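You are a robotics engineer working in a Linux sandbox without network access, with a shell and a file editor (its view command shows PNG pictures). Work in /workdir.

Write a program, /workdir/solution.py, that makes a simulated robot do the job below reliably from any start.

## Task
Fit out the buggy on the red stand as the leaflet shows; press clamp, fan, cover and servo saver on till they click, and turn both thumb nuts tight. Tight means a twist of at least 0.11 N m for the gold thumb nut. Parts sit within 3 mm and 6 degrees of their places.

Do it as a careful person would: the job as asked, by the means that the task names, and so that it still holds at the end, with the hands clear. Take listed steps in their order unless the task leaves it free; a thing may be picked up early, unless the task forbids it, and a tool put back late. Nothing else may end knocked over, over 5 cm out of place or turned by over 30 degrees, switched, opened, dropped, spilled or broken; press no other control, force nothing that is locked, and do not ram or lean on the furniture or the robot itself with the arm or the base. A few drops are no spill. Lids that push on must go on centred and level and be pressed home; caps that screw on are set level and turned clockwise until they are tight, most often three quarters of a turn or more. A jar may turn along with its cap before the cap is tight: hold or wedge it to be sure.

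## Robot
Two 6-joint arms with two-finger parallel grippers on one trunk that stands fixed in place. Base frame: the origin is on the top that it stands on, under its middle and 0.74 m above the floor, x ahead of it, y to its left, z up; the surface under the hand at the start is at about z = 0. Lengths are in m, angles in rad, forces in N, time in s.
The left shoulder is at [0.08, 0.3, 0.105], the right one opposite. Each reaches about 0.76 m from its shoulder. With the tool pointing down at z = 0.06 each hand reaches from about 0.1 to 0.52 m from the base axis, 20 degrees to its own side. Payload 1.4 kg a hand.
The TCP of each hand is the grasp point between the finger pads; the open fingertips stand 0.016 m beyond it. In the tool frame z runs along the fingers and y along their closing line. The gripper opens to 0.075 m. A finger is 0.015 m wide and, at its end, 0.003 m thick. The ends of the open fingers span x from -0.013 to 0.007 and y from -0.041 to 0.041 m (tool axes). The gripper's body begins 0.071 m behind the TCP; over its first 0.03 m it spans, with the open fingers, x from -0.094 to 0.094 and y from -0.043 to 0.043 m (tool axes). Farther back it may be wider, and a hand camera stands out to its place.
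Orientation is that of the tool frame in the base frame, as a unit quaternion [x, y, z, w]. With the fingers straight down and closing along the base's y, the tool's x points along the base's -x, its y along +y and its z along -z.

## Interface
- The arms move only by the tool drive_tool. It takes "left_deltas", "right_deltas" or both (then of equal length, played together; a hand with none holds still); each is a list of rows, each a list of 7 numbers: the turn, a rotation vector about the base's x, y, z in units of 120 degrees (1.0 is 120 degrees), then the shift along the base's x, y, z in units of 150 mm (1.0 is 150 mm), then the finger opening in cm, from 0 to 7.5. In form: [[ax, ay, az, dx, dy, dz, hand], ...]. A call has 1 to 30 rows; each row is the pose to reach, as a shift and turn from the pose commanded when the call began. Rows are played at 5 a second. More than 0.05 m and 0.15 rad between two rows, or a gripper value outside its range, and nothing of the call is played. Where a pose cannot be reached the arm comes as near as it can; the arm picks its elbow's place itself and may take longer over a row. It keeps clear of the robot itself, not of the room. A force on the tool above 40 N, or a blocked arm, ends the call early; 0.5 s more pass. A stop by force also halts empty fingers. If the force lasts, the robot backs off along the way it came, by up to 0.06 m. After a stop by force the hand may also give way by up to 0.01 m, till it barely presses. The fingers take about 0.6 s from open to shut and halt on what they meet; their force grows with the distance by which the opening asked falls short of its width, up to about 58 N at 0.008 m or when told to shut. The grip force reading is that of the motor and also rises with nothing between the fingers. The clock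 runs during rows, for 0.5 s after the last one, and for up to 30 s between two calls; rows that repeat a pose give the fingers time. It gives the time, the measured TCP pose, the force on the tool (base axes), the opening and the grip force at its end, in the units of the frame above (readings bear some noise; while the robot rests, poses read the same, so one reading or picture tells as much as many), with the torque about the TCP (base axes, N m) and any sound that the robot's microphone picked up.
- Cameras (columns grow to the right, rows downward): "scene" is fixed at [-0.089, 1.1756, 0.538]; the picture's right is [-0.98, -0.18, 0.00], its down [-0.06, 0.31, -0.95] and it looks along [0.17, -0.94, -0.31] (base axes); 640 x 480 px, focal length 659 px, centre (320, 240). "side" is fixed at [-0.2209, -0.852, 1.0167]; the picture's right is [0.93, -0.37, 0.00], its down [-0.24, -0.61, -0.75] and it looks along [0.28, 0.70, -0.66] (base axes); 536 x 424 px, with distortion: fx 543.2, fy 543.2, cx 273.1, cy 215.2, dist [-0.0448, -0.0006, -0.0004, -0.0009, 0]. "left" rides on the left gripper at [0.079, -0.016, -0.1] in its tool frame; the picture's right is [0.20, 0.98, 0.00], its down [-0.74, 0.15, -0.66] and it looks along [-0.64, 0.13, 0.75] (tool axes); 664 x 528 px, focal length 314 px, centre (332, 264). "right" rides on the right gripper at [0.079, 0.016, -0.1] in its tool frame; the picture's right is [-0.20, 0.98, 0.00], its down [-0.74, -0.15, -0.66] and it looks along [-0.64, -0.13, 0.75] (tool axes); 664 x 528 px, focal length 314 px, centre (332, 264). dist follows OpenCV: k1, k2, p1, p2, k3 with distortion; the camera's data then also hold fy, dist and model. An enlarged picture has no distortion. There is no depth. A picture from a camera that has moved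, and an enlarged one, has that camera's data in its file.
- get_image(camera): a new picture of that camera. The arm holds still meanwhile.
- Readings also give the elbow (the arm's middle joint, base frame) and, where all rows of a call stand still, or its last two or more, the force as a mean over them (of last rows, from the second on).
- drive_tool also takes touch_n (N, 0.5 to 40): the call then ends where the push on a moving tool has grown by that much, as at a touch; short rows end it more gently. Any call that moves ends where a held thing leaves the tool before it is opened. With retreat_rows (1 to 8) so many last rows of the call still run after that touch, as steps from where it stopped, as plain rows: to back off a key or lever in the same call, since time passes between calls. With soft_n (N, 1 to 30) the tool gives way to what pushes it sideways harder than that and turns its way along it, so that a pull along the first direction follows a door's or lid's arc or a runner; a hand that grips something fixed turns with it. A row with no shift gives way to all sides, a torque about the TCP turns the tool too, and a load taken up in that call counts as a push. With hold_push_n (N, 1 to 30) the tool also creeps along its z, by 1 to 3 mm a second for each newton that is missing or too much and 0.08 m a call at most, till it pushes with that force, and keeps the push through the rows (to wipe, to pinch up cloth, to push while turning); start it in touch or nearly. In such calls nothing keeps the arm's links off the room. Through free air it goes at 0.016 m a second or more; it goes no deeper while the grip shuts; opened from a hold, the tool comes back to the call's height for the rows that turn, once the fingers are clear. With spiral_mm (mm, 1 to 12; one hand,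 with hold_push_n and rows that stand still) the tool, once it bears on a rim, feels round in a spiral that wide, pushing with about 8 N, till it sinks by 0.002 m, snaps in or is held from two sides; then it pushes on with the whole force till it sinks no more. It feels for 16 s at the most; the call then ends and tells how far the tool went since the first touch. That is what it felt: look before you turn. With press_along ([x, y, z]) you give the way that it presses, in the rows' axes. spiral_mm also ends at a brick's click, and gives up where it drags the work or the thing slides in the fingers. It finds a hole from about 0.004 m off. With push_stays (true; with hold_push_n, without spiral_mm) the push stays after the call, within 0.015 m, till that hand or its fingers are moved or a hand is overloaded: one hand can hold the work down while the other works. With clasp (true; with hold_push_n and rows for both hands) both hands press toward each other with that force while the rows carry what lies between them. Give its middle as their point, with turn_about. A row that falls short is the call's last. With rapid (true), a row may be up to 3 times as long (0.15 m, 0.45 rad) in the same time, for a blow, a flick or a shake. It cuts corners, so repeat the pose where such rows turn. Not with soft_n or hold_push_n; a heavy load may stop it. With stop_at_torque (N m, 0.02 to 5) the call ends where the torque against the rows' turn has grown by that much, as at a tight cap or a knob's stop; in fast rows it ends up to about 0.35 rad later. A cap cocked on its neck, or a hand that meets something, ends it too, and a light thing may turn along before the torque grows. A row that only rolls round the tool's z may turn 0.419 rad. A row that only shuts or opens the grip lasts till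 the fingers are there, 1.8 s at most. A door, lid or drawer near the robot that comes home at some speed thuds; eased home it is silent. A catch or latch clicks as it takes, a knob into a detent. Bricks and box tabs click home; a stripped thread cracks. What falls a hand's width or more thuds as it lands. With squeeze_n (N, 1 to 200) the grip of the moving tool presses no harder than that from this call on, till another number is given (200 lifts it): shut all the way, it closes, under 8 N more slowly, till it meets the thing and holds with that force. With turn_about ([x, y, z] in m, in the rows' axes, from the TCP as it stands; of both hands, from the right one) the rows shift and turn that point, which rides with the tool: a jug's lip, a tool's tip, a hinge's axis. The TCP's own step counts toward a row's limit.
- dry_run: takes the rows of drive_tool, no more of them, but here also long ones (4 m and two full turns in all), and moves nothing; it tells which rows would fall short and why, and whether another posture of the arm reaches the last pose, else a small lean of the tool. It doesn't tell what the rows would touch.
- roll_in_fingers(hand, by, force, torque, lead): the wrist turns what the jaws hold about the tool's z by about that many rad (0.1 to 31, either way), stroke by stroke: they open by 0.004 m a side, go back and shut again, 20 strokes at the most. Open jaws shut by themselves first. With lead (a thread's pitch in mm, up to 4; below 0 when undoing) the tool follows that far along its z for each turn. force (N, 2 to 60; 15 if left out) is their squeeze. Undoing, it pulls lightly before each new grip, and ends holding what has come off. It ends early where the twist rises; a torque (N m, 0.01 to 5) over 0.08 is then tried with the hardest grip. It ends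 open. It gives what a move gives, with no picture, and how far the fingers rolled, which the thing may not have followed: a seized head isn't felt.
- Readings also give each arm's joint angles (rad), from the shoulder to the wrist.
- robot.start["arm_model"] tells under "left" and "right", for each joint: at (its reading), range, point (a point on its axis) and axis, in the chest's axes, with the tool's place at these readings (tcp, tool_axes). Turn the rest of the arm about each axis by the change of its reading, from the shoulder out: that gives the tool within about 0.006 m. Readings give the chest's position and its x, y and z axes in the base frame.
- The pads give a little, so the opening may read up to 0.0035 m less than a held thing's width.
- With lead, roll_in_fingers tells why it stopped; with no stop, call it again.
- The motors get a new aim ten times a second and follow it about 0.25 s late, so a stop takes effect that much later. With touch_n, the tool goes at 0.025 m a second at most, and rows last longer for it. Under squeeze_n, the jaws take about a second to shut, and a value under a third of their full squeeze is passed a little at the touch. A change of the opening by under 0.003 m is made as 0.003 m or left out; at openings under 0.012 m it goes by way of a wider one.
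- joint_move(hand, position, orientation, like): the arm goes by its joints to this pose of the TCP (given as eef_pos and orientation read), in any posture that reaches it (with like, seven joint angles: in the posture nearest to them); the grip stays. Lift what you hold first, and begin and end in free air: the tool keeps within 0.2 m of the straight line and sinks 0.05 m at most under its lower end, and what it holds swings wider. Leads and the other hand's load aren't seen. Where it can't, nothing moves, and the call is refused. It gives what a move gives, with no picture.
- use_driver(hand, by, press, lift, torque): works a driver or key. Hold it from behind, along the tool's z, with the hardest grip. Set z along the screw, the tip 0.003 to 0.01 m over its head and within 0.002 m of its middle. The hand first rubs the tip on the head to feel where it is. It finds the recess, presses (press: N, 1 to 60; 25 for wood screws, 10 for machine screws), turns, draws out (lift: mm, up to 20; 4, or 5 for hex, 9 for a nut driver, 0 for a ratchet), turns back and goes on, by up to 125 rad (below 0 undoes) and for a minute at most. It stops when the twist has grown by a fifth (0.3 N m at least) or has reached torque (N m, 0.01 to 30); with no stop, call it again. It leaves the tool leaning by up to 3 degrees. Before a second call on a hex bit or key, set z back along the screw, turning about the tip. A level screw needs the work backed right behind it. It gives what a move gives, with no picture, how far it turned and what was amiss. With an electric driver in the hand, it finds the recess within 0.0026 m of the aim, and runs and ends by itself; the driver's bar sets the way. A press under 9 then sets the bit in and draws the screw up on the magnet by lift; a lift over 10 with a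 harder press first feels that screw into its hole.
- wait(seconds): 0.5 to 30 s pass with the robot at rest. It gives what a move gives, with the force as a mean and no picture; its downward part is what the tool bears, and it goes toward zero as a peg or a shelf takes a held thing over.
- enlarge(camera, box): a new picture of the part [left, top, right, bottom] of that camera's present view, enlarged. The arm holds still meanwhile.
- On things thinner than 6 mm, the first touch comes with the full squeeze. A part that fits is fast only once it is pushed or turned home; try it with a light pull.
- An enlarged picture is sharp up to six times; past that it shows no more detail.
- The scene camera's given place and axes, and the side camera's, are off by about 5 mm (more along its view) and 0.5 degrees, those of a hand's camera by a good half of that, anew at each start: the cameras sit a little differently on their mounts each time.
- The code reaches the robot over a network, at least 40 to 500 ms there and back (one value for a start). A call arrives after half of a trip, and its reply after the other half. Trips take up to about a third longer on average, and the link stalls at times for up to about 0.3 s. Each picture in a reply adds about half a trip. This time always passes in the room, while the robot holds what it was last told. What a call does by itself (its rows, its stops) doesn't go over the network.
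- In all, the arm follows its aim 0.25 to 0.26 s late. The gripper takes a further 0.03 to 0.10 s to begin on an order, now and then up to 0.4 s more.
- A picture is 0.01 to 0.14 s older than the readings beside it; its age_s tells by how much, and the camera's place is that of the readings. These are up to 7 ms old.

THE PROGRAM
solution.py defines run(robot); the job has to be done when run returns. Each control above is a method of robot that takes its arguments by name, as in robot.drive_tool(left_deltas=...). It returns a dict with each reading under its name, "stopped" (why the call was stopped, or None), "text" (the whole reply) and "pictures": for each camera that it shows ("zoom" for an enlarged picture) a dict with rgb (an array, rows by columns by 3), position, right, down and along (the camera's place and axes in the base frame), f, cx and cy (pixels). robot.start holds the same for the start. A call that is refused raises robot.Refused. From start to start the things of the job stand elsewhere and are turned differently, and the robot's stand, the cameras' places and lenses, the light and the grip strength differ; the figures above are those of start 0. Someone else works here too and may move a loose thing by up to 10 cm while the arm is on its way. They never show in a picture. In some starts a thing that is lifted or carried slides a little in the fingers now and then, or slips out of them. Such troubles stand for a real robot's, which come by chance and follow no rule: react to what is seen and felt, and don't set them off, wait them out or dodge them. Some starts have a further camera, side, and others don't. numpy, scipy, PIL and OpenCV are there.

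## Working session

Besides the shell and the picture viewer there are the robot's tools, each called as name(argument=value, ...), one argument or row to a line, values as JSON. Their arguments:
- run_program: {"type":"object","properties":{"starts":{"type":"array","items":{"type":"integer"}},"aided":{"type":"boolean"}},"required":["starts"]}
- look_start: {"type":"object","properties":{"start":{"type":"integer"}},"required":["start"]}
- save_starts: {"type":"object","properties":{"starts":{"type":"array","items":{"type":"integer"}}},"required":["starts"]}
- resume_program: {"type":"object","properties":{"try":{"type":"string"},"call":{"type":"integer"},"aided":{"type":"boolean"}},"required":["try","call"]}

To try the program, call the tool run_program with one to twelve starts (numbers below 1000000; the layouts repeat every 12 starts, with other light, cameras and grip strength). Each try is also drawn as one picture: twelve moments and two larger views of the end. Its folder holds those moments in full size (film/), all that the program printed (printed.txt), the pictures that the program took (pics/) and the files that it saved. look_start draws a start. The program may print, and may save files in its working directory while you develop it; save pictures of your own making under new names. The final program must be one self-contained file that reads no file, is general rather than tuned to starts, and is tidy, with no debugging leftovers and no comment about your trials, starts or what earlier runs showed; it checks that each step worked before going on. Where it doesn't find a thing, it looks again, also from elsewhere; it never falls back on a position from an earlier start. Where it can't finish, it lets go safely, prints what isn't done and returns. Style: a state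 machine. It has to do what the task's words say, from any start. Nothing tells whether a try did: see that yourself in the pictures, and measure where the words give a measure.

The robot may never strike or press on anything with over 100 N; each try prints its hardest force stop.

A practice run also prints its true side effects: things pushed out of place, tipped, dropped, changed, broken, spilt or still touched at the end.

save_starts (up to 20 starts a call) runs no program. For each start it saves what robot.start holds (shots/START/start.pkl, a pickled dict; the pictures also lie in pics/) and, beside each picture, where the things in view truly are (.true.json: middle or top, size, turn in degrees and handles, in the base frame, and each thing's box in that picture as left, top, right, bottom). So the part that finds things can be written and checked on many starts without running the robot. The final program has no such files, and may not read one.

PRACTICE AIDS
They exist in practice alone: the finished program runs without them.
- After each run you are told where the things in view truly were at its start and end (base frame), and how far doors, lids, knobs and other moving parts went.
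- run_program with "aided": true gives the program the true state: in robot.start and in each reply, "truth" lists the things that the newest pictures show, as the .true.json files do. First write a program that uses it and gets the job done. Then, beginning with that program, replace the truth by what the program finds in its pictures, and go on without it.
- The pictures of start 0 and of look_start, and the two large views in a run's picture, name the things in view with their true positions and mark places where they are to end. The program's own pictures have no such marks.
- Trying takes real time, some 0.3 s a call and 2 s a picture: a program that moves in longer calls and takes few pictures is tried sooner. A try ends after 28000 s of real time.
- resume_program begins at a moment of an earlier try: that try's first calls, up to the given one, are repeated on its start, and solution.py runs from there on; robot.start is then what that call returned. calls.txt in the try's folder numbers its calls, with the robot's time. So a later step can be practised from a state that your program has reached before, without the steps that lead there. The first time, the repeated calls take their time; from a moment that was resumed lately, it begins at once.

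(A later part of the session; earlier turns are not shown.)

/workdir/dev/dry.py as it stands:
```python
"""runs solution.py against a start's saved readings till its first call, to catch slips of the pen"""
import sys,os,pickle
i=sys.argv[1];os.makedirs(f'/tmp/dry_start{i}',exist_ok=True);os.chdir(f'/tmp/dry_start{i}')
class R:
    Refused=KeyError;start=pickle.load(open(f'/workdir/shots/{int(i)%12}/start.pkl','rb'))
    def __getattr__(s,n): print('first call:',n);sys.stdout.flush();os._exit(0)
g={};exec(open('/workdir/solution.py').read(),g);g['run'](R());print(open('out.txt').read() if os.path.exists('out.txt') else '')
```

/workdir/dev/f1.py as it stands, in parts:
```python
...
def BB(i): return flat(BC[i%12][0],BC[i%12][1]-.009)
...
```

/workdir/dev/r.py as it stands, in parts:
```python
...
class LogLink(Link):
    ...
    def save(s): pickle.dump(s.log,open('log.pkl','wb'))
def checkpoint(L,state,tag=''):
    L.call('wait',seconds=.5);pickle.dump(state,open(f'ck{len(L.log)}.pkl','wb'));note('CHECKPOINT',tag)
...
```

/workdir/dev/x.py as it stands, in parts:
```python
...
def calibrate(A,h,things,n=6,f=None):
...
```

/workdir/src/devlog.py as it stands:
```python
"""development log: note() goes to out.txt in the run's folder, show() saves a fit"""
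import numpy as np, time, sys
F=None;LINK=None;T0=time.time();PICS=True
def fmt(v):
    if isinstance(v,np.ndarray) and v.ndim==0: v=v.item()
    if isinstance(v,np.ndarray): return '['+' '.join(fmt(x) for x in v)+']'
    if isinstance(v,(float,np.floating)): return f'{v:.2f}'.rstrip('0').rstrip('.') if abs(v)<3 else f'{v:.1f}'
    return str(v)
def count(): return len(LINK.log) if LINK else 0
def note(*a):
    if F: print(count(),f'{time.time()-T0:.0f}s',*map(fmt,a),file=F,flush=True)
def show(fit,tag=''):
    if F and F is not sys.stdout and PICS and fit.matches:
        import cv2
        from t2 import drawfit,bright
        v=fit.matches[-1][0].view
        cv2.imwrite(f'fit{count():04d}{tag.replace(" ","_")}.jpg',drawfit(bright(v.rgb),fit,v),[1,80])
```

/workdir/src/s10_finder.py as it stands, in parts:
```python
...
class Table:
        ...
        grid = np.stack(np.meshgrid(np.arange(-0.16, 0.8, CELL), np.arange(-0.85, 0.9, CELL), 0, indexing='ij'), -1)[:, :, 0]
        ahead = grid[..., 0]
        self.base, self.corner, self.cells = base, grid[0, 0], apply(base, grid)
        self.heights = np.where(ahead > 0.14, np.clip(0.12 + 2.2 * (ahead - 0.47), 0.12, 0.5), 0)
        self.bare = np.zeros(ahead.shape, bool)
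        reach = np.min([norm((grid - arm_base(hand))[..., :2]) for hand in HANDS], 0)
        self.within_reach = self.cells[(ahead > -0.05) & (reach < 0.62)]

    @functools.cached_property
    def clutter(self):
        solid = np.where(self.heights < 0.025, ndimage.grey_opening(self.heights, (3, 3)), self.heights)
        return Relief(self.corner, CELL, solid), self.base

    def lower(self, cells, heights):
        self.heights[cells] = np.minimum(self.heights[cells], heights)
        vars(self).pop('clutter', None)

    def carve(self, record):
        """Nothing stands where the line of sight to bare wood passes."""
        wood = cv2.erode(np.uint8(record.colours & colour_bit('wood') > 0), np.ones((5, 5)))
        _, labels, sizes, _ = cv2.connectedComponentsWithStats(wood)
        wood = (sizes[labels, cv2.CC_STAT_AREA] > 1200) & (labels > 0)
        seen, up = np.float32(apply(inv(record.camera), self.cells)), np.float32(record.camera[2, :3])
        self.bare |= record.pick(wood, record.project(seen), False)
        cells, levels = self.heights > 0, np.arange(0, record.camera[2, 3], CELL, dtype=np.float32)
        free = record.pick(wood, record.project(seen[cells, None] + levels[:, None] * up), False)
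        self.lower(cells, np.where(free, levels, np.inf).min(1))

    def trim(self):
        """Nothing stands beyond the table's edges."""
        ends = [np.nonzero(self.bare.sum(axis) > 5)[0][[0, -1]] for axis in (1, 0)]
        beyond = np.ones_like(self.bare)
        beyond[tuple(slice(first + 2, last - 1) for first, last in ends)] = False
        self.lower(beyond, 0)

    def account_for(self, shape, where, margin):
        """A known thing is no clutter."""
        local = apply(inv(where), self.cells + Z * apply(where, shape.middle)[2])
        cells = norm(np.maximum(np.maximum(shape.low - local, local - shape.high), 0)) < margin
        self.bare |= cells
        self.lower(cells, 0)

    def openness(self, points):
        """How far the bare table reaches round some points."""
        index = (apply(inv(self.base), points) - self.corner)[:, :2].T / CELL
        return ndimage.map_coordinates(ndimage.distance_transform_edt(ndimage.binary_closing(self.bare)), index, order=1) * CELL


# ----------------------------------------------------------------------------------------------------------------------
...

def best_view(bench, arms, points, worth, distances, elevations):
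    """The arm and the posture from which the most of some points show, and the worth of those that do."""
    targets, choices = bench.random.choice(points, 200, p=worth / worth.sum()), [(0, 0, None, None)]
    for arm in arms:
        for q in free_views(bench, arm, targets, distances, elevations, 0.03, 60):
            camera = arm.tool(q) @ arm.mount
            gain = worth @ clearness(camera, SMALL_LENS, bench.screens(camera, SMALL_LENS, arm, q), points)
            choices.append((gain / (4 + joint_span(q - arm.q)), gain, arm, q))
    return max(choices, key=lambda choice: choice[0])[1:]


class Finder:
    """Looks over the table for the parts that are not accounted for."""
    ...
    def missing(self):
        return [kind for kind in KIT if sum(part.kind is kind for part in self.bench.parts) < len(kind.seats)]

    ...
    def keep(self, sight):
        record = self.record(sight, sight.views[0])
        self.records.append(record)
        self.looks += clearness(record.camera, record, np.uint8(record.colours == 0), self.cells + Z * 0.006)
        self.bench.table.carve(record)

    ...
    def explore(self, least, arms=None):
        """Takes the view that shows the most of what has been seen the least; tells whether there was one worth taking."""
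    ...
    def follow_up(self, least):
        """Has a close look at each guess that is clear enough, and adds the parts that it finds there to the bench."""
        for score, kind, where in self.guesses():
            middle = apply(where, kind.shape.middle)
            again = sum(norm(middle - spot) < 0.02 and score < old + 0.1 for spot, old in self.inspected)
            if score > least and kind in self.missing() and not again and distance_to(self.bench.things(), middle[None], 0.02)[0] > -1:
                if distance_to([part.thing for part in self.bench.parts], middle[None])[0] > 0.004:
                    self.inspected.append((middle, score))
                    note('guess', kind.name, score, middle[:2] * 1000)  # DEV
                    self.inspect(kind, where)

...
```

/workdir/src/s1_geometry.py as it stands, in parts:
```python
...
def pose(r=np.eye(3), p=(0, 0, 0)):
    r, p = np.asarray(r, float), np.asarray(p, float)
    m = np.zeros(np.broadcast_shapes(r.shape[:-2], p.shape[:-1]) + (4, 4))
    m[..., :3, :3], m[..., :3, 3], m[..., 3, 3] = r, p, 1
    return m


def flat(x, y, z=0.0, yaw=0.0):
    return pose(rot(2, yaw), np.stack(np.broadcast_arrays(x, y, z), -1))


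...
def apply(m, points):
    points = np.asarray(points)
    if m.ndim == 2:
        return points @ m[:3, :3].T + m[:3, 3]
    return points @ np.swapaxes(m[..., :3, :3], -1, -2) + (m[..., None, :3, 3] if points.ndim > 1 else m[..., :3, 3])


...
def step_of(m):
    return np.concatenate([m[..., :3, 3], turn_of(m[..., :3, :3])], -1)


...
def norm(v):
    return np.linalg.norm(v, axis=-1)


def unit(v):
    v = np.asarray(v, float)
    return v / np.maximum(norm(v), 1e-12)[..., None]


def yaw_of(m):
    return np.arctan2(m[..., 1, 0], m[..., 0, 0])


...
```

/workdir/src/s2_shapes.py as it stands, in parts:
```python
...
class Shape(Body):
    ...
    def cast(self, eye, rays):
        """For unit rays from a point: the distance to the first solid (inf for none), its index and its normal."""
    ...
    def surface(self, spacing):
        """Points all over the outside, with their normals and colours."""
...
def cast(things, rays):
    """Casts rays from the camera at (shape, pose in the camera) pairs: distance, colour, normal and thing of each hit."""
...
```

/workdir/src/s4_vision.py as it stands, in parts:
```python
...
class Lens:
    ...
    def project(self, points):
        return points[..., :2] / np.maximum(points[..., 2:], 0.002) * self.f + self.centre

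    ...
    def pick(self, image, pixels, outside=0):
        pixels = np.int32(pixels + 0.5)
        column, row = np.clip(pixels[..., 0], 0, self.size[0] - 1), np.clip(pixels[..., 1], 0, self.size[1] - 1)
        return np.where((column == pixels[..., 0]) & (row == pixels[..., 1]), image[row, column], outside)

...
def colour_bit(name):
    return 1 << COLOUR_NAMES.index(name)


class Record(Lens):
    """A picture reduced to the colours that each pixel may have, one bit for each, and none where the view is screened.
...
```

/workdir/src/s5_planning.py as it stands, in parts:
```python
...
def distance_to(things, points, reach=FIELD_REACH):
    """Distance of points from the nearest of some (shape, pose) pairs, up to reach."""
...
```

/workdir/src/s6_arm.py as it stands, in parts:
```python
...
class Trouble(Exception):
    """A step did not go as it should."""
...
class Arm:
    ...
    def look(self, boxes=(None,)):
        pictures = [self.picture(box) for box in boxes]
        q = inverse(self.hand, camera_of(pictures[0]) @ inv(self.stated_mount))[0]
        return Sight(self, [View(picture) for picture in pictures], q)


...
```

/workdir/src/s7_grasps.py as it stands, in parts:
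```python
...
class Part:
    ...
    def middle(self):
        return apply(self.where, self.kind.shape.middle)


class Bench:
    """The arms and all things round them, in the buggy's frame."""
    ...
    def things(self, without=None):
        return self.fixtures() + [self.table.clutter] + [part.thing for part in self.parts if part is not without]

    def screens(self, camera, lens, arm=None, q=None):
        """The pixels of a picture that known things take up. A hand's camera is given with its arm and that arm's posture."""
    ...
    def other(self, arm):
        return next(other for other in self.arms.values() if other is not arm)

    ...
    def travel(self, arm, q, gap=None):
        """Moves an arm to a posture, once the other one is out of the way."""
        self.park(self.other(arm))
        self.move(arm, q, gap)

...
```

```bash
cd /workdir; python - <<'E'
s=open('src/s10_finder.py').read()
s=s.replace('''@functools.cache
def patterns(kind):''','''@functools.cache
def buggy_marks():
    """Points of each of the buggy's telling colours that show from above."""
    points, normals, colours = BUGGY.surface(10 * MM)
    eye, random = 10 * Z, np.random.default_rng(0)
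    shown = (normals[:, 2] > 0.7) & (BUGGY.cast(eye, unit(points - eye))[0] > norm(points - eye) - 0.001)
    return {name: np.float32(random.choice(points[shown & (colours == COLOUR_NAMES.index(name))], 30))
            for name in ('blue', 'stand', 'black', 'plate')}


def buggy_guess(record, cells, random):
    """The pose on the table at which a picture shows all the buggy's colours best, after its score."""
    gaps = {name: cv2.distanceTransform(np.uint8(record.colours & colour_bit(name) == 0), cv2.DIST_L2, 3).clip(0, 999)
            for name in buggy_marks()}
    places = np.c_[random.choice(cells, 40000)[:, :2], random.uniform(0, 2 * np.pi, 40000)]
    for leeway in (0.05, 0.035, 0.02, 0.012, 0.012):
        local, scores = np.float32(inv(record.camera) @ flat(places[:, 0], places[:, 1], 0, places[:, 2])), 1
        for name, marks in buggy_marks().items():
            nearness = np.where(record.colours > 0, np.exp(-(gaps[name] / (leeway * record.f)) ** 2), 0.3)
            scores = scores * record.pick(nearness, record.project(apply(local, marks)), 0.3).mean(1)
        best = places[np.argsort(-scores)[:150]]
        places = (best[:, None] + random.normal(size=(150, 40, 3)) * leeway * np.array([0.25, 0.25, 2.5])).reshape(-1, 3)
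    return scores.max(), flat(*best[0, :2], 0, best[0, 2])


def find_buggy(bench):
    """Looks down on one stretch of the table after another; gives an arm that has seen the buggy, and the buggy's pose."""
    for (ahead, aside), arm in itertools.product(((0.3, 0.15), (0.3, 0.35), (0.3, 0), (0.42, 0.2), (0.2, 0.5)), bench.arms.values()):
        target = np.array([ahead, aside * SIDE[arm.hand], 0])
        patch = bench.table.within_reach[norm(bench.table.within_reach - target) < 0.2][::7]
        _, able, q = best_view(bench, [arm], patch, np.ones(len(patch)), [0.34, 0.38], [60, 70, 80], 0.05)
        if able:
            bench.travel(arm, q, OPEN)
            sight = arm.look()
            record = Record(sight.views[0], sight.camera, bench.screens(sight.camera, sight.views[0], arm, sight.q))
            score, where = buggy_guess(record, bench.table.within_reach, bench.random)
            note('buggy guess', arm.hand, score, where[:2, 3] * 1000, yaw_of(where) / DEG)  # DEV
            if score > 0.14:
                return arm, where
    raise Trouble('the buggy is not to be seen')


@functools.cache
def patterns(kind):''')
s=s.replace("def best_view(bench, arms, points, worth, distances, elevations):","def best_view(bench, arms, points, worth, distances, elevations, margin=0.03):")
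s=s.replace("distances, elevations, 0.03, 60):","distances, elevations, margin, 60):")
s=s.replace(" and not again and distance_to(self.bench.things(), middle[None], 0.02)[0] > -1:"," and not again:")
open('src/s10_finder.py','w').write(s)
E
cat > solution.py <<'E'
import sys; sys.path.insert(0,'/workdir/dev')
from r import *
def run(robot):
    L=LogLink(robot);A={h:Arm(L,h) for h in HANDS};b=Bench(A);b.table=Table(np.eye(4))
    try:
        a,w=find_buggy(b)
        for x in A.values(): x.origin=inv(w)
        b.table=Table(inv(w));b.buggy=[(BUGGY,np.eye(4))]
        S=list(calibrate(b,a,5));b.other(a).origin=a.base;T=b.table=Table(a.base);F=Finder(b);note('base off',step_of(BB(L.start)@a.base)*1000)
        for s in S: F.keep(s)
        for s in calibrate(b,b.other(a),5): F.keep(s)
        T.account_for(BUGGY,np.eye(4),.02)
        for k in range(16):
            if not F.explore(60): break
        T.trim()
        for k in range(5):
            F.follow_up(.25)
            note('missing',[k.name for k in F.missing()])
            if not F.missing(): break
            for j in range(3): F.explore(1)
        R=F.records;F.records=[];checkpoint(L,b)
    except Exception: traceback.print_exc(file=devlog.F)
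    L.save()
E
python dev/dry.py 12
```

```text
first call: drive_tool
```

run_program(
  starts=[12,19],
  aided=true,
)

```text
start 12: the program ran to its end; ended at 522 s after 174 calls; force stops 0; side effects: none; picture: runs/033_start12/film.png
truly, at the start (base frame, m): silver buggy motor middle [0.443, -0.128, 0.018], turned 143.0 degrees; orange speed controller middle [0.433, 0.221, 0.012], turned -56.0 degrees; purple receiver middle [0.275, 0.191, 0.008], turned -146.0 degrees; red banded servo middle [0.018, 0.131, 0.021], turned -117.0 degrees; long stick pack middle [0.136, -0.084, 0.012], turned 150.0 degrees; blue battery strap middle [0.185, -0.185, 0.007], turned -3.0 degrees; red finned motor clamp middle [0.384, -0.251, 0.013], turned -30.0 degrees; black cooling fan middle [0.326, 0.214, 0.006], turned 95.0 degrees; clear receiver cover middle [0.184, 0.25, 0.01], turned 82.0 degrees; white servo saver middle [0.357, 0.263, 0.006], turned -55.0 degrees; gold thumb nut middle [0.3, 0.297, 0.006], turned 148.0 degrees; club address label middle [0.45, -0.358, 0.075], turned -90.0 degrees; label feeder middle [0.476, -0.358, 0.038], turned -90.0 degrees; front right buggy wheel middle [0.357, 0.175, 0.062], turned to -0.0 degrees (shut 0.0, open 360.0); boxed shocks middle [0.292, -0.32, 0.011], turned -90.0 degrees; boxed bearings middle [0.342, -0.398, 0.012], turned -90.0 degrees
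truly, at the end (base frame, m): silver buggy motor middle [0.443, -0.128, 0.018], turned 143.0 degrees; orange speed controller middle [0.433, 0.221, 0.012], turned -56.0 degrees; purple receiver middle [0.275, 0.191, 0.008], turned -146.0 degrees; red banded servo middle [0.018, 0.131, 0.021], turned -117.0 degrees; long stick pack middle [0.136, -0.084, 0.012], turned 150.0 degrees; blue battery strap middle [0.185, -0.185, 0.007], turned -3.0 degrees; red finned motor clamp middle [0.384, -0.251, 0.013], turned -30.0 degrees; black cooling fan middle [0.326, 0.214, 0.006], turned 95.0 degrees; clear receiver cover middle [0.184, 0.25, 0.01], turned 82.0 degrees; white servo saver middle [0.357, 0.263, 0.006], turned -55.0 degrees; gold thumb nut middle [0.3, 0.297, 0.006], turned 148.0 degrees; gold thumb nut middle [0.254, -0.083, 0.006], turned -115.0 degrees; front right buggy wheel middle [0.357, 0.175, 0.062], turned to -0.0 degrees (shut 0.0, open 360.0); front left buggy wheel middle [0.183, 0.175, 0.062], turned to -0.0 degrees (shut 0.0, open 360.0); buggy chassis middle [0.27, 0.054, 0.076], turned -90.0 degrees; buggy leaflet middle [0.595, 0.042, 0.133], turned -90.0 degrees
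truly, parts that move: front right buggy wheel turns from 0 (shut) to 360 (open) degrees: -0 at the start, -0 to -0 on the way, -0 at the end; brown spares carton left bottom flap turns from 90 (shut) to 0 (open) degrees: 0 at the start, 0 to 0 on the way, 0 at the end; rear right buggy wheel turns from 0 (shut) to 360 (open) degrees: -0 at the start, -0 to -0 on the way, -0 at the end; rear left buggy wheel turns from 0 (shut) to 360 (open) degrees: -0 at the start, -0 to -0 on the way, -0 at the end; front left buggy wheel turns from 0 (shut) to 360 (open) degrees: -0 at the start, -0 to -0 on the way, -0 at the end; brown spares carton left wall turns from 90 (shut) to 0 (open) degrees: 2 at the start, 2 to 2 on the way, 2 at the end; brown spares carton front bottom flap turns from 90 (shut) to 0 (open) degrees: 0 at the start, 0 to 0 on the way, 0 at the end

start 19: the program ran to its end; ended at 515 s after 162 calls; force stops 0; side effects: none; picture: runs/033_start19/film.png
truly, at the start (base frame, m): silver buggy motor middle [0.359, 0.091, 0.018], turned 157.0 degrees; orange speed controller middle [0.081, 0.531, 0.012], turned 8.0 degrees; purple receiver middle [0.217, 0.322, 0.008], turned 81.0 degrees; red banded servo middle [0.454, 0.617, 0.021], turned -88.0 degrees; long stick pack middle [0.204, 0.087, 0.012], turned 1.0 degrees; blue battery strap middle [0.365, 0.015, 0.007], turned -6.0 degrees; red finned motor clamp middle [0.509, 0.189, 0.013], turned 132.0 degrees; black cooling fan middle [0.453, 0.311, 0.006], turned 99.0 degrees; clear receiver cover middle [0.554, 0.563, 0.01], turned 123.0 degrees; white servo saver middle [0.384, 0.179, 0.006], turned -169.0 degrees; gold thumb nut middle [0.287, 0.453, 0.006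], turned -101.0 degrees; gold thumb nut middle [0.45, 0.227, 0.006], turned 0.0 degrees; buggy chassis middle [0.32, 0.304, 0.076], turned -90.0 degrees; brown spares carton left top flap middle [0.414, -0.285, 0.008], turned to 0.0 degrees (shut 90.0, open 0.0); brown spares carton front top flap middle [0.418, -0.315, 0.002], turned to 0.0 degrees (shut 90.0, open 0.0); brown spares carton left wall middle [0.332, -0.285, 0.008], turned to 2.0 degrees (shut 90.0, open 0.0)
truly, at the end (base frame, m): silver buggy motor middle [0.359, 0.091, 0.018], turned 157.0 degrees; orange speed controller middle [0.081, 0.531, 0.012], turned 8.0 degrees; purple receiver middle [0.217, 0.322, 0.008], turned 81.0 degrees; red banded servo middle [0.454, 0.617, 0.021], turned -88.0 degrees; long stick pack middle [0.204, 0.087, 0.012], turned 1.0 degrees; blue battery strap middle [0.365, 0.015, 0.007], turned -6.0 degrees; red finned motor clamp middle [0.509, 0.189, 0.013], turned 132.0 degrees; black cooling fan middle [0.453, 0.311, 0.006], turned 99.0 degrees; clear receiver cover middle [0.554, 0.563, 0.01], turned 123.0 degrees; white servo saver middle [0.384, 0.179, 0.006], turned -169.0 degrees; gold thumb nut middle [0.287, 0.453, 0.006], turned -101.0 degrees; gold thumb nut middle [0.45, 0.227, 0.006], turned 0.0 degrees; buggy chassis middle [0.32, 0.304, 0.076], turned -90.0 degrees; rear right buggy wheel middle [0.407, 0.165, 0.062], turned to -0.0 degrees (shut 0.0, open 360.0); front right buggy wheel middle [0.407, 0.425, 0.062], turned to -0.0 degrees (shut 0.0, open 360.0); rear left buggy wheel middle [0.233, 0.165, 0.062], turned to -0.0 degrees (shut 0.0, open 360.0)
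truly, parts that move: brown spares carton left top flap turns from 90 (shut) to 0 (open) degrees: 0 at the start, 0 to 0 on the way, 0 at the end; brown spares carton front top flap turns from 90 (shut) to 0 (open) degrees: 0 at the start, 0 to 0 on the way, 0 at the end; brown spares carton left wall turns from 90 (shut) to 0 (open) degrees: 2 at the start, 2 to 2 on the way, 2 at the end; rear right buggy wheel turns from 0 (shut) to 360 (open) degrees: -0 at the start, -0 to -0 on the way, -0 at the end; front right buggy wheel turns from 0 (shut) to 360 (open) degrees: -0 at the start, -0 to -0 on the way, -0 at the end; rear left buggy wheel turns from 0 (shut) to 360 (open) degrees: -0 at the start, -0 to -0 on the way, -0 at the end; front left buggy wheel turns from 0 (shut) to 360 (open) degrees: -0 at the start, -0 to -0 on the way, -0 at the end; brown spares carton back bottom flap turns from 90 (shut) to 0 (open) degrees: 0 at the start, 0 to 0 on the way, 0 at the end
```

```bash
cd /workdir; ls; wc -l src/*.py dev/*.py solution.py; for s in 12 19; do echo == $s; ls runs/033_start$s | head -50 | tr '\n' ' '; echo; grep -E "buggy guess|base off|explore|cand|identified|missing|Traceback|Error" runs/033_start$s/out.txt | cut -c1-200 | head -70; done
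```

```text
dev
pics
runs
shots
solution.py
src
start0
    17 src/devlog.py
    31 src/devtruth.py
   223 src/s10_finder.py
   101 src/s11_job.py
   179 src/s1_geometry.py
   188 src/s2_shapes.py
   223 src/s3_models.py
   329 src/s4_vision.py
   141 src/s5_planning.py
   278 src/s6_arm.py
   460 src/s7_grasps.py
   117 src/s8_sighting.py
   266 src/s9_handling.py
    19 dev/b1.py
    21 dev/b2.py
    40 dev/b3.py
    18 dev/c1.py
    24 dev/c2.py
    22 dev/c3.py
    14 dev/c4.py
    29 dev/c5.py
    11 dev/ck.py
    22 dev/d1.py
    21 dev/d2.py
    23 dev/d3.py
    27 dev/d4.py
     4 dev/d5.py
    31 dev/d6.py
    15 dev/d7.py
     7 dev/dry.py
    12 dev/e1.py
    15 dev/e2.py
     8 dev/e3.py
    25 dev/e4.py
    26 dev/f1.py
    43 dev/g1.py
    28 dev/g2.py
     7 dev/g3.py
    13 dev/g4.py
     9 dev/g5.py
    36 dev/h1.py
    12 dev/h2.py
    19 dev/k1.py
     6 dev/l.py
    31 dev/layouts.py
    94 dev/lib0.py
     7 dev/m.py
    13 dev/mont.py
     8 dev/p0.py
    69 dev/p1.py
    13 dev/p2.py
    94 dev/r.py
     7 dev/s1.py
    11 dev/sv.py
    90 dev/t2.py
    27 dev/tools.py
     8 dev/truths.py
    97 dev/x.py
    82 dev/y.py
    23 solution.py
  3834 total
== 12
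calls.txt ck174.pkl film film.png fit0006b.jpg fit0010b.jpg fit0013b.jpg fit0016b.jpg fit0019b.jpg fit0023b.jpg fit0026b.jpg fit0029b.jpg fit0032b.jpg fit0035b.jpg fit0040b.jpg fit0043b.jpg fit0046b.jpg fit0049b.jpg fit0051b.jpg fit0053b.jpg fit0056b.jpg fit0059b.jpg fit0065b.jpg fit0067b.jpg fit0071b.jpg fit0074b.jpg fit0076b.jpg fit0082b.jpg fit0082p.jpg fit0088b.jpg fit0088p.jpg fit0091p.jpg fit0095b.jpg fit0095p.jpg fit0098b.jpg fit0098p.jpg fit0104b.jpg fit0104p.jpg fit0108b.jpg fit0111b.jpg fit0111p.jpg fit0115b.jpg fit0118b.jpg fit0118p.jpg fit0121b.jpg fit0121p.jpg fit0124b.jpg fit0124p.jpg fit0127b.jpg fit0129b.jpg 
3 11s buggy guess left 0.23 [277.6 37.3] 2.92
19 39s base off [5.6 -0.85 -3.7 2.56 -13.5 3.9]
35 73s explore 759.2 5211.2
40 78s explore 662.7 4555.4
43 82s explore 436.5 3930.2
46 87s explore 526.1 3521.8
49 91s explore 366.5 3021.2
51 94s explore 285.6 2695.9
53 98s explore 221.8 2449.7
56 104s explore 174.6 2224.5
59 108s explore 179.7 2033.5
62 113s explore 134.7 1884.9
65 118s explore 158.1 1772.4
67 122s explore 117.3 1593.7
71 127s explore 108.2 1455.3
74 134s explore 117.5 1339.8
76 139s explore 95.8 1229.3
79 145s explore 56.5 1137.3
82 164s    cand cover 0.76 0.49 456 TRUE [-1.67 -5.1] 0
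82 164s    cand servo_saver 0.71 0.13 188 FALSE
82 164s    cand servo_saver 0.66 0.11 193 FALSE
82 164s    cand cover 0.59 0.29 469 TURNED [-8.3 -10.0] 90
82 164s    cand motor 0.59 0.32 668 FALSE
82 164s    cand motor 0.59 0.28 652 FALSE
82 164s identified 0.42 cover
88 171s    cand strap 0.89 0.99 395 TRUE [-1.31 4.1] 0
88 171s identified 0.93 strap
91 176s    cand clamp 0.75 0.48 488 TRUE [-2.09 2.96] 8
91 176s    cand clamp 0.53 0.18 309 TURNED [8.4 0.71] 57
91 176s    cand clamp 0.49 0.13 458 TURNED [-8.4 -4.4] 94
91 176s    cand clamp 0.46 0.15 381 FALSE
91 176s identified 0.41 clamp
95 182s    cand thumb_nut 0.84 0.92 185 TRUE [2.07 -1.86] 5
95 182s identified 0.84 thumb nut
98 186s    cand servo_saver 0.84 0.93 238 TRUE [2.36 -1.33] 1
98 186s    cand servo_saver 0.64 0.14 237 TURNED [4.1 -3.2] 165
98 186s    cand servo_saver 0.57 0.46 230 TURNED [11.3 -1.18] 67
98 186s    cand servo_saver 0.54 0.08 242 TURNED [0.44 -8.9] 81
98 186s identified 0.85 servo saver
104 197s    cand pack 0.22 0.06 153 FALSE
104 197s identified 0.03 pack
108 205s identified 0 None
111 211s    cand speed_controller 0.78 0.82 776 TRUE [0.86 2.03] 0
111 211s    cand speed_controller 0.76 0.36 777 TURNED [0.55 1.83] 90
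111 211s identified 0.73 speed controller
115 219s identified 0 None
118 223s    cand motor 0.74 0.63 412 TRUE [-2.71 0.26] 0
118 223s    cand motor 0.71 0.41 433 TURNED [4.2 -4.7] 179
118 223s identified 0.55 motor
121 228s    cand servo 0.57 0.88 509 TRUE [-0.31 0.75] 0
121 228s    cand receiver 0.4 0.3 485 FALSE
121 228s identified 0.67 servo
124 233s    cand pack 0.64 0.67 768 TRUE [2.25 1.12] 0
124 233s    cand pack 0.49 0.46 731 TURNED [5.3 -0.36] 179
124 233s identified 0.54 pack
124 233s missing ['fan', 'receiver', 'thumb nut']
124 234s explore 113.7 928.2
127 239s explore 21.8 820.8
129 244s explore 23.4 806.9
136 257s    cand fan 0.78 0.62 302 TRUE [-0.92 -1.94] 0
136 257s identified 0.55 fan
140 263s    cand thumb_nut 0.61 0.97 211 TRUE [1.61 1.71] 4
140 263s identified 0.76 thumb nut
140 263s missing ['receiver']
140 264s explore 23.3 783.6
142 268s explore 31.9 780.4
145 273s explore 11.7 759.0
149 280s missing ['receiver']
149 281s explore 34.0 745.9
151 286s explore 10.7 716.8
== 19
calls.txt ck162.pkl film film.png fit0012b.jpg fit0015b.jpg fit0018b.jpg fit0022b.jpg fit0025b.jpg fit0029b.jpg fit0032b.jpg fit0035b.jpg fit0038b.jpg fit0041b.jpg fit0044b.jpg fit0046b.jpg fit0049b.jpg fit0052b.jpg fit0055b.jpg fit0057b.jpg fit0060b.jpg fit0063b.jpg fit0065b.jpg fit0068b.jpg fit0070b.jpg fit0073b.jpg fit0076b.jpg fit0079b.jpg fit0082b.jpg fit0082p.jpg fit0085p.jpg fit0089p.jpg fit0092b.jpg fit0092p.jpg fit0095b.jpg fit0095p.jpg fit0098b.jpg fit0098p.jpg fit0101b.jpg fit0101p.jpg fit0104b.jpg fit0104p.jpg fit0109b.jpg fit0109p.jpg fit0113b.jpg fit0113p.jpg fit0117b.jpg fit0117p.jpg fit0121p.jpg fit0124b.jpg 
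3 10s buggy guess left 0.09 [323.6 295.9] 1.83
6 17s buggy guess right 0.02 [630.8 -553.0] 36.4
9 21s buggy guess left 0.38 [314.6 294.2] -1.63
25 51s base off [-2.06 1.9 -3.6 4.1 -12.9 5.7]
41 84s explore 1239.9 5757.2
44 90s explore 882.8 4668.4
46 92s explore 911.1 3912.6
49 97s explore 348.4 3082.1
52 102s explore 467.9 2649.5
55 107s explore 230.1 2182.2
57 111s explore 216.9 1937.3
60 117s explore 134.0 1723.5
63 123s explore 162.2 1587.8
65 127s explore 122.3 1495.4
68 133s explore 88.8 1335.8
70 137s explore 122.4 1264.8
73 143s explore 118.7 1140.7
76 149s explore 69.3 1031.2
79 154s explore 54.1 970.0
82 176s    cand thumb_nut 0.87 0.87 225 TRUE [0.2 0.28] 7
82 176s identified 0.81 thumb nut
85 181s    cand strap 0.87 0.98 459 TRUE [-1.4 -0.83] 0
85 181s identified 0.91 strap
89 188s    cand cover 0.95 0.93 532 TRUE [-0.41 1.94] 0
89 188s    cand servo_saver 0.77 0.45 231 FALSE
89 188s    cand servo_saver 0.71 0.34 239 FALSE
89 188s    cand cover 0.68 0.38 520 TURNED [-2.85 7.4] 90
89 188s    cand motor 0.64 0.11 779 FALSE
89 188s    cand motor 0.59 0.15 625 FALSE
89 188s identified 0.91 cover
92 194s    cand thumb_nut 0.88 0.95 170 TRUE [-0.48 -0.52] 3
92 194s identified 0.89 thumb nut
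95 200s    cand fan 0.74 0.61 264 TRUE [-0.59 -0.31] 1
95 200s identified 0.53 fan
98 205s    cand receiver 0.72 0.91 741 TRUE [-0.14 0.8] 0
98 206s    cand receiver 0.59 0.33 746 TURNED [6.5 5.3] 89
98 206s    cand servo_saver 0.51 0.26 258 FALSE
98 206s    cand receiver 0.49 0.55 783 TURNED [0.4 0.24] 180
98 206s    cand servo_saver 0.45 0.34 257 FALSE
98 206s    cand servo_saver 0.43 0.33 243 FALSE
98 206s identified 0.77 receiver
101 211s    cand motor 0.72 0.73 439 TRUE [-1.84 0.28] 0
101 211s    cand motor 0.63 0.43 353 TURNED [5.2 -2.47] 179
101 212s    cand servo_saver 0.49 0.3 134 FALSE
101 212s    cand motor 0.45 0.15 420 TURNED [5.0 4.5] 82
101 212s    cand servo_saver 0.44 0.25 130 FALSE
101 212s identified 0.62 motor
104 217s    cand clamp 0.81 0.49 303 TRUE [0.01 -2.08] 7
104 218s    cand clamp 0.71 0.21 433 TURNED [0.34 -1.49] 91
104 218s    cand clamp 0.62 0.18 333 TURNED [-1.35 -3.3] 78
104 218s    cand clamp 0.51 0.2 493 TURNED [-2.94 -1.57] 118
104 218s identified 0.44 clamp
109 226s    cand servo_saver 0.91 0.96 255 TRUE [0.32 2.1] 2
109 226s    cand servo_saver 0.78 0.54 269 TURNED [-7.9 -7.4] 103
109 226s    cand servo_saver 0.67 0.54 242 TURNED [-9.2 8.7] 90
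109 226s    cand servo_saver 0.61 0.49 269 TURNED [-15.2 -2.63] 168
109 226s identified 0.92 servo saver
113 232s    cand speed_controller 0.66 0.31 846 TRUE [0.21 -1.93] 10
113 232s    cand speed_controller 0.63 0.25 693 TURNED [1.11 -2.3] 86
113 232s identified 0.25 speed controller
117 237s    cand pack 0.61 0.67 916 TRUE [0.1 -0.51] 0
117 237s    cand pack 0.48 0.45 914 TURNED [-3.8 -0.8] 179
117 237s identified 0.52 pack
121 241s    cand servo 0.35 0.95 553 TRUE [0.14 1.46] 1
121 241s identified 0.56 servo
121 241s missing ['speed controller']
121 243s explore 26.8 782.1
124 248s explore 42.0 753.5
127 252s explore 16.4 713.7
129 255s missing ['speed controller']
```

```bash
cd /workdir; cat solution.py
```

```text
import sys; sys.path.insert(0,'/workdir/dev')
from r import *
def run(robot):
    L=LogLink(robot);A={h:Arm(L,h) for h in HANDS};b=Bench(A);b.table=Table(np.eye(4))
    try:
        a,w=find_buggy(b)
        for x in A.values(): x.origin=inv(w)
        b.table=Table(inv(w));b.buggy=[(BUGGY,np.eye(4))]
        S=list(calibrate(b,a,5));b.other(a).origin=a.base;T=b.table=Table(a.base);F=Finder(b);note('base off',step_of(BB(L.start)@a.base)*1000)
        for s in S: F.keep(s)
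        for s in calibrate(b,b.other(a),5): F.keep(s)
        T.account_for(BUGGY,np.eye(4),.02)
        for k in range(16):
            if not F.explore(60): break
        T.trim()
        for k in range(5):
            F.follow_up(.25)
            note('missing',[k.name for k in F.missing()])
            if not F.missing(): break
            for j in range(3): F.explore(1)
        R=F.records;F.records=[];checkpoint(L,b)
    except Exception: traceback.print_exc(file=devlog.F)
    L.save()
```

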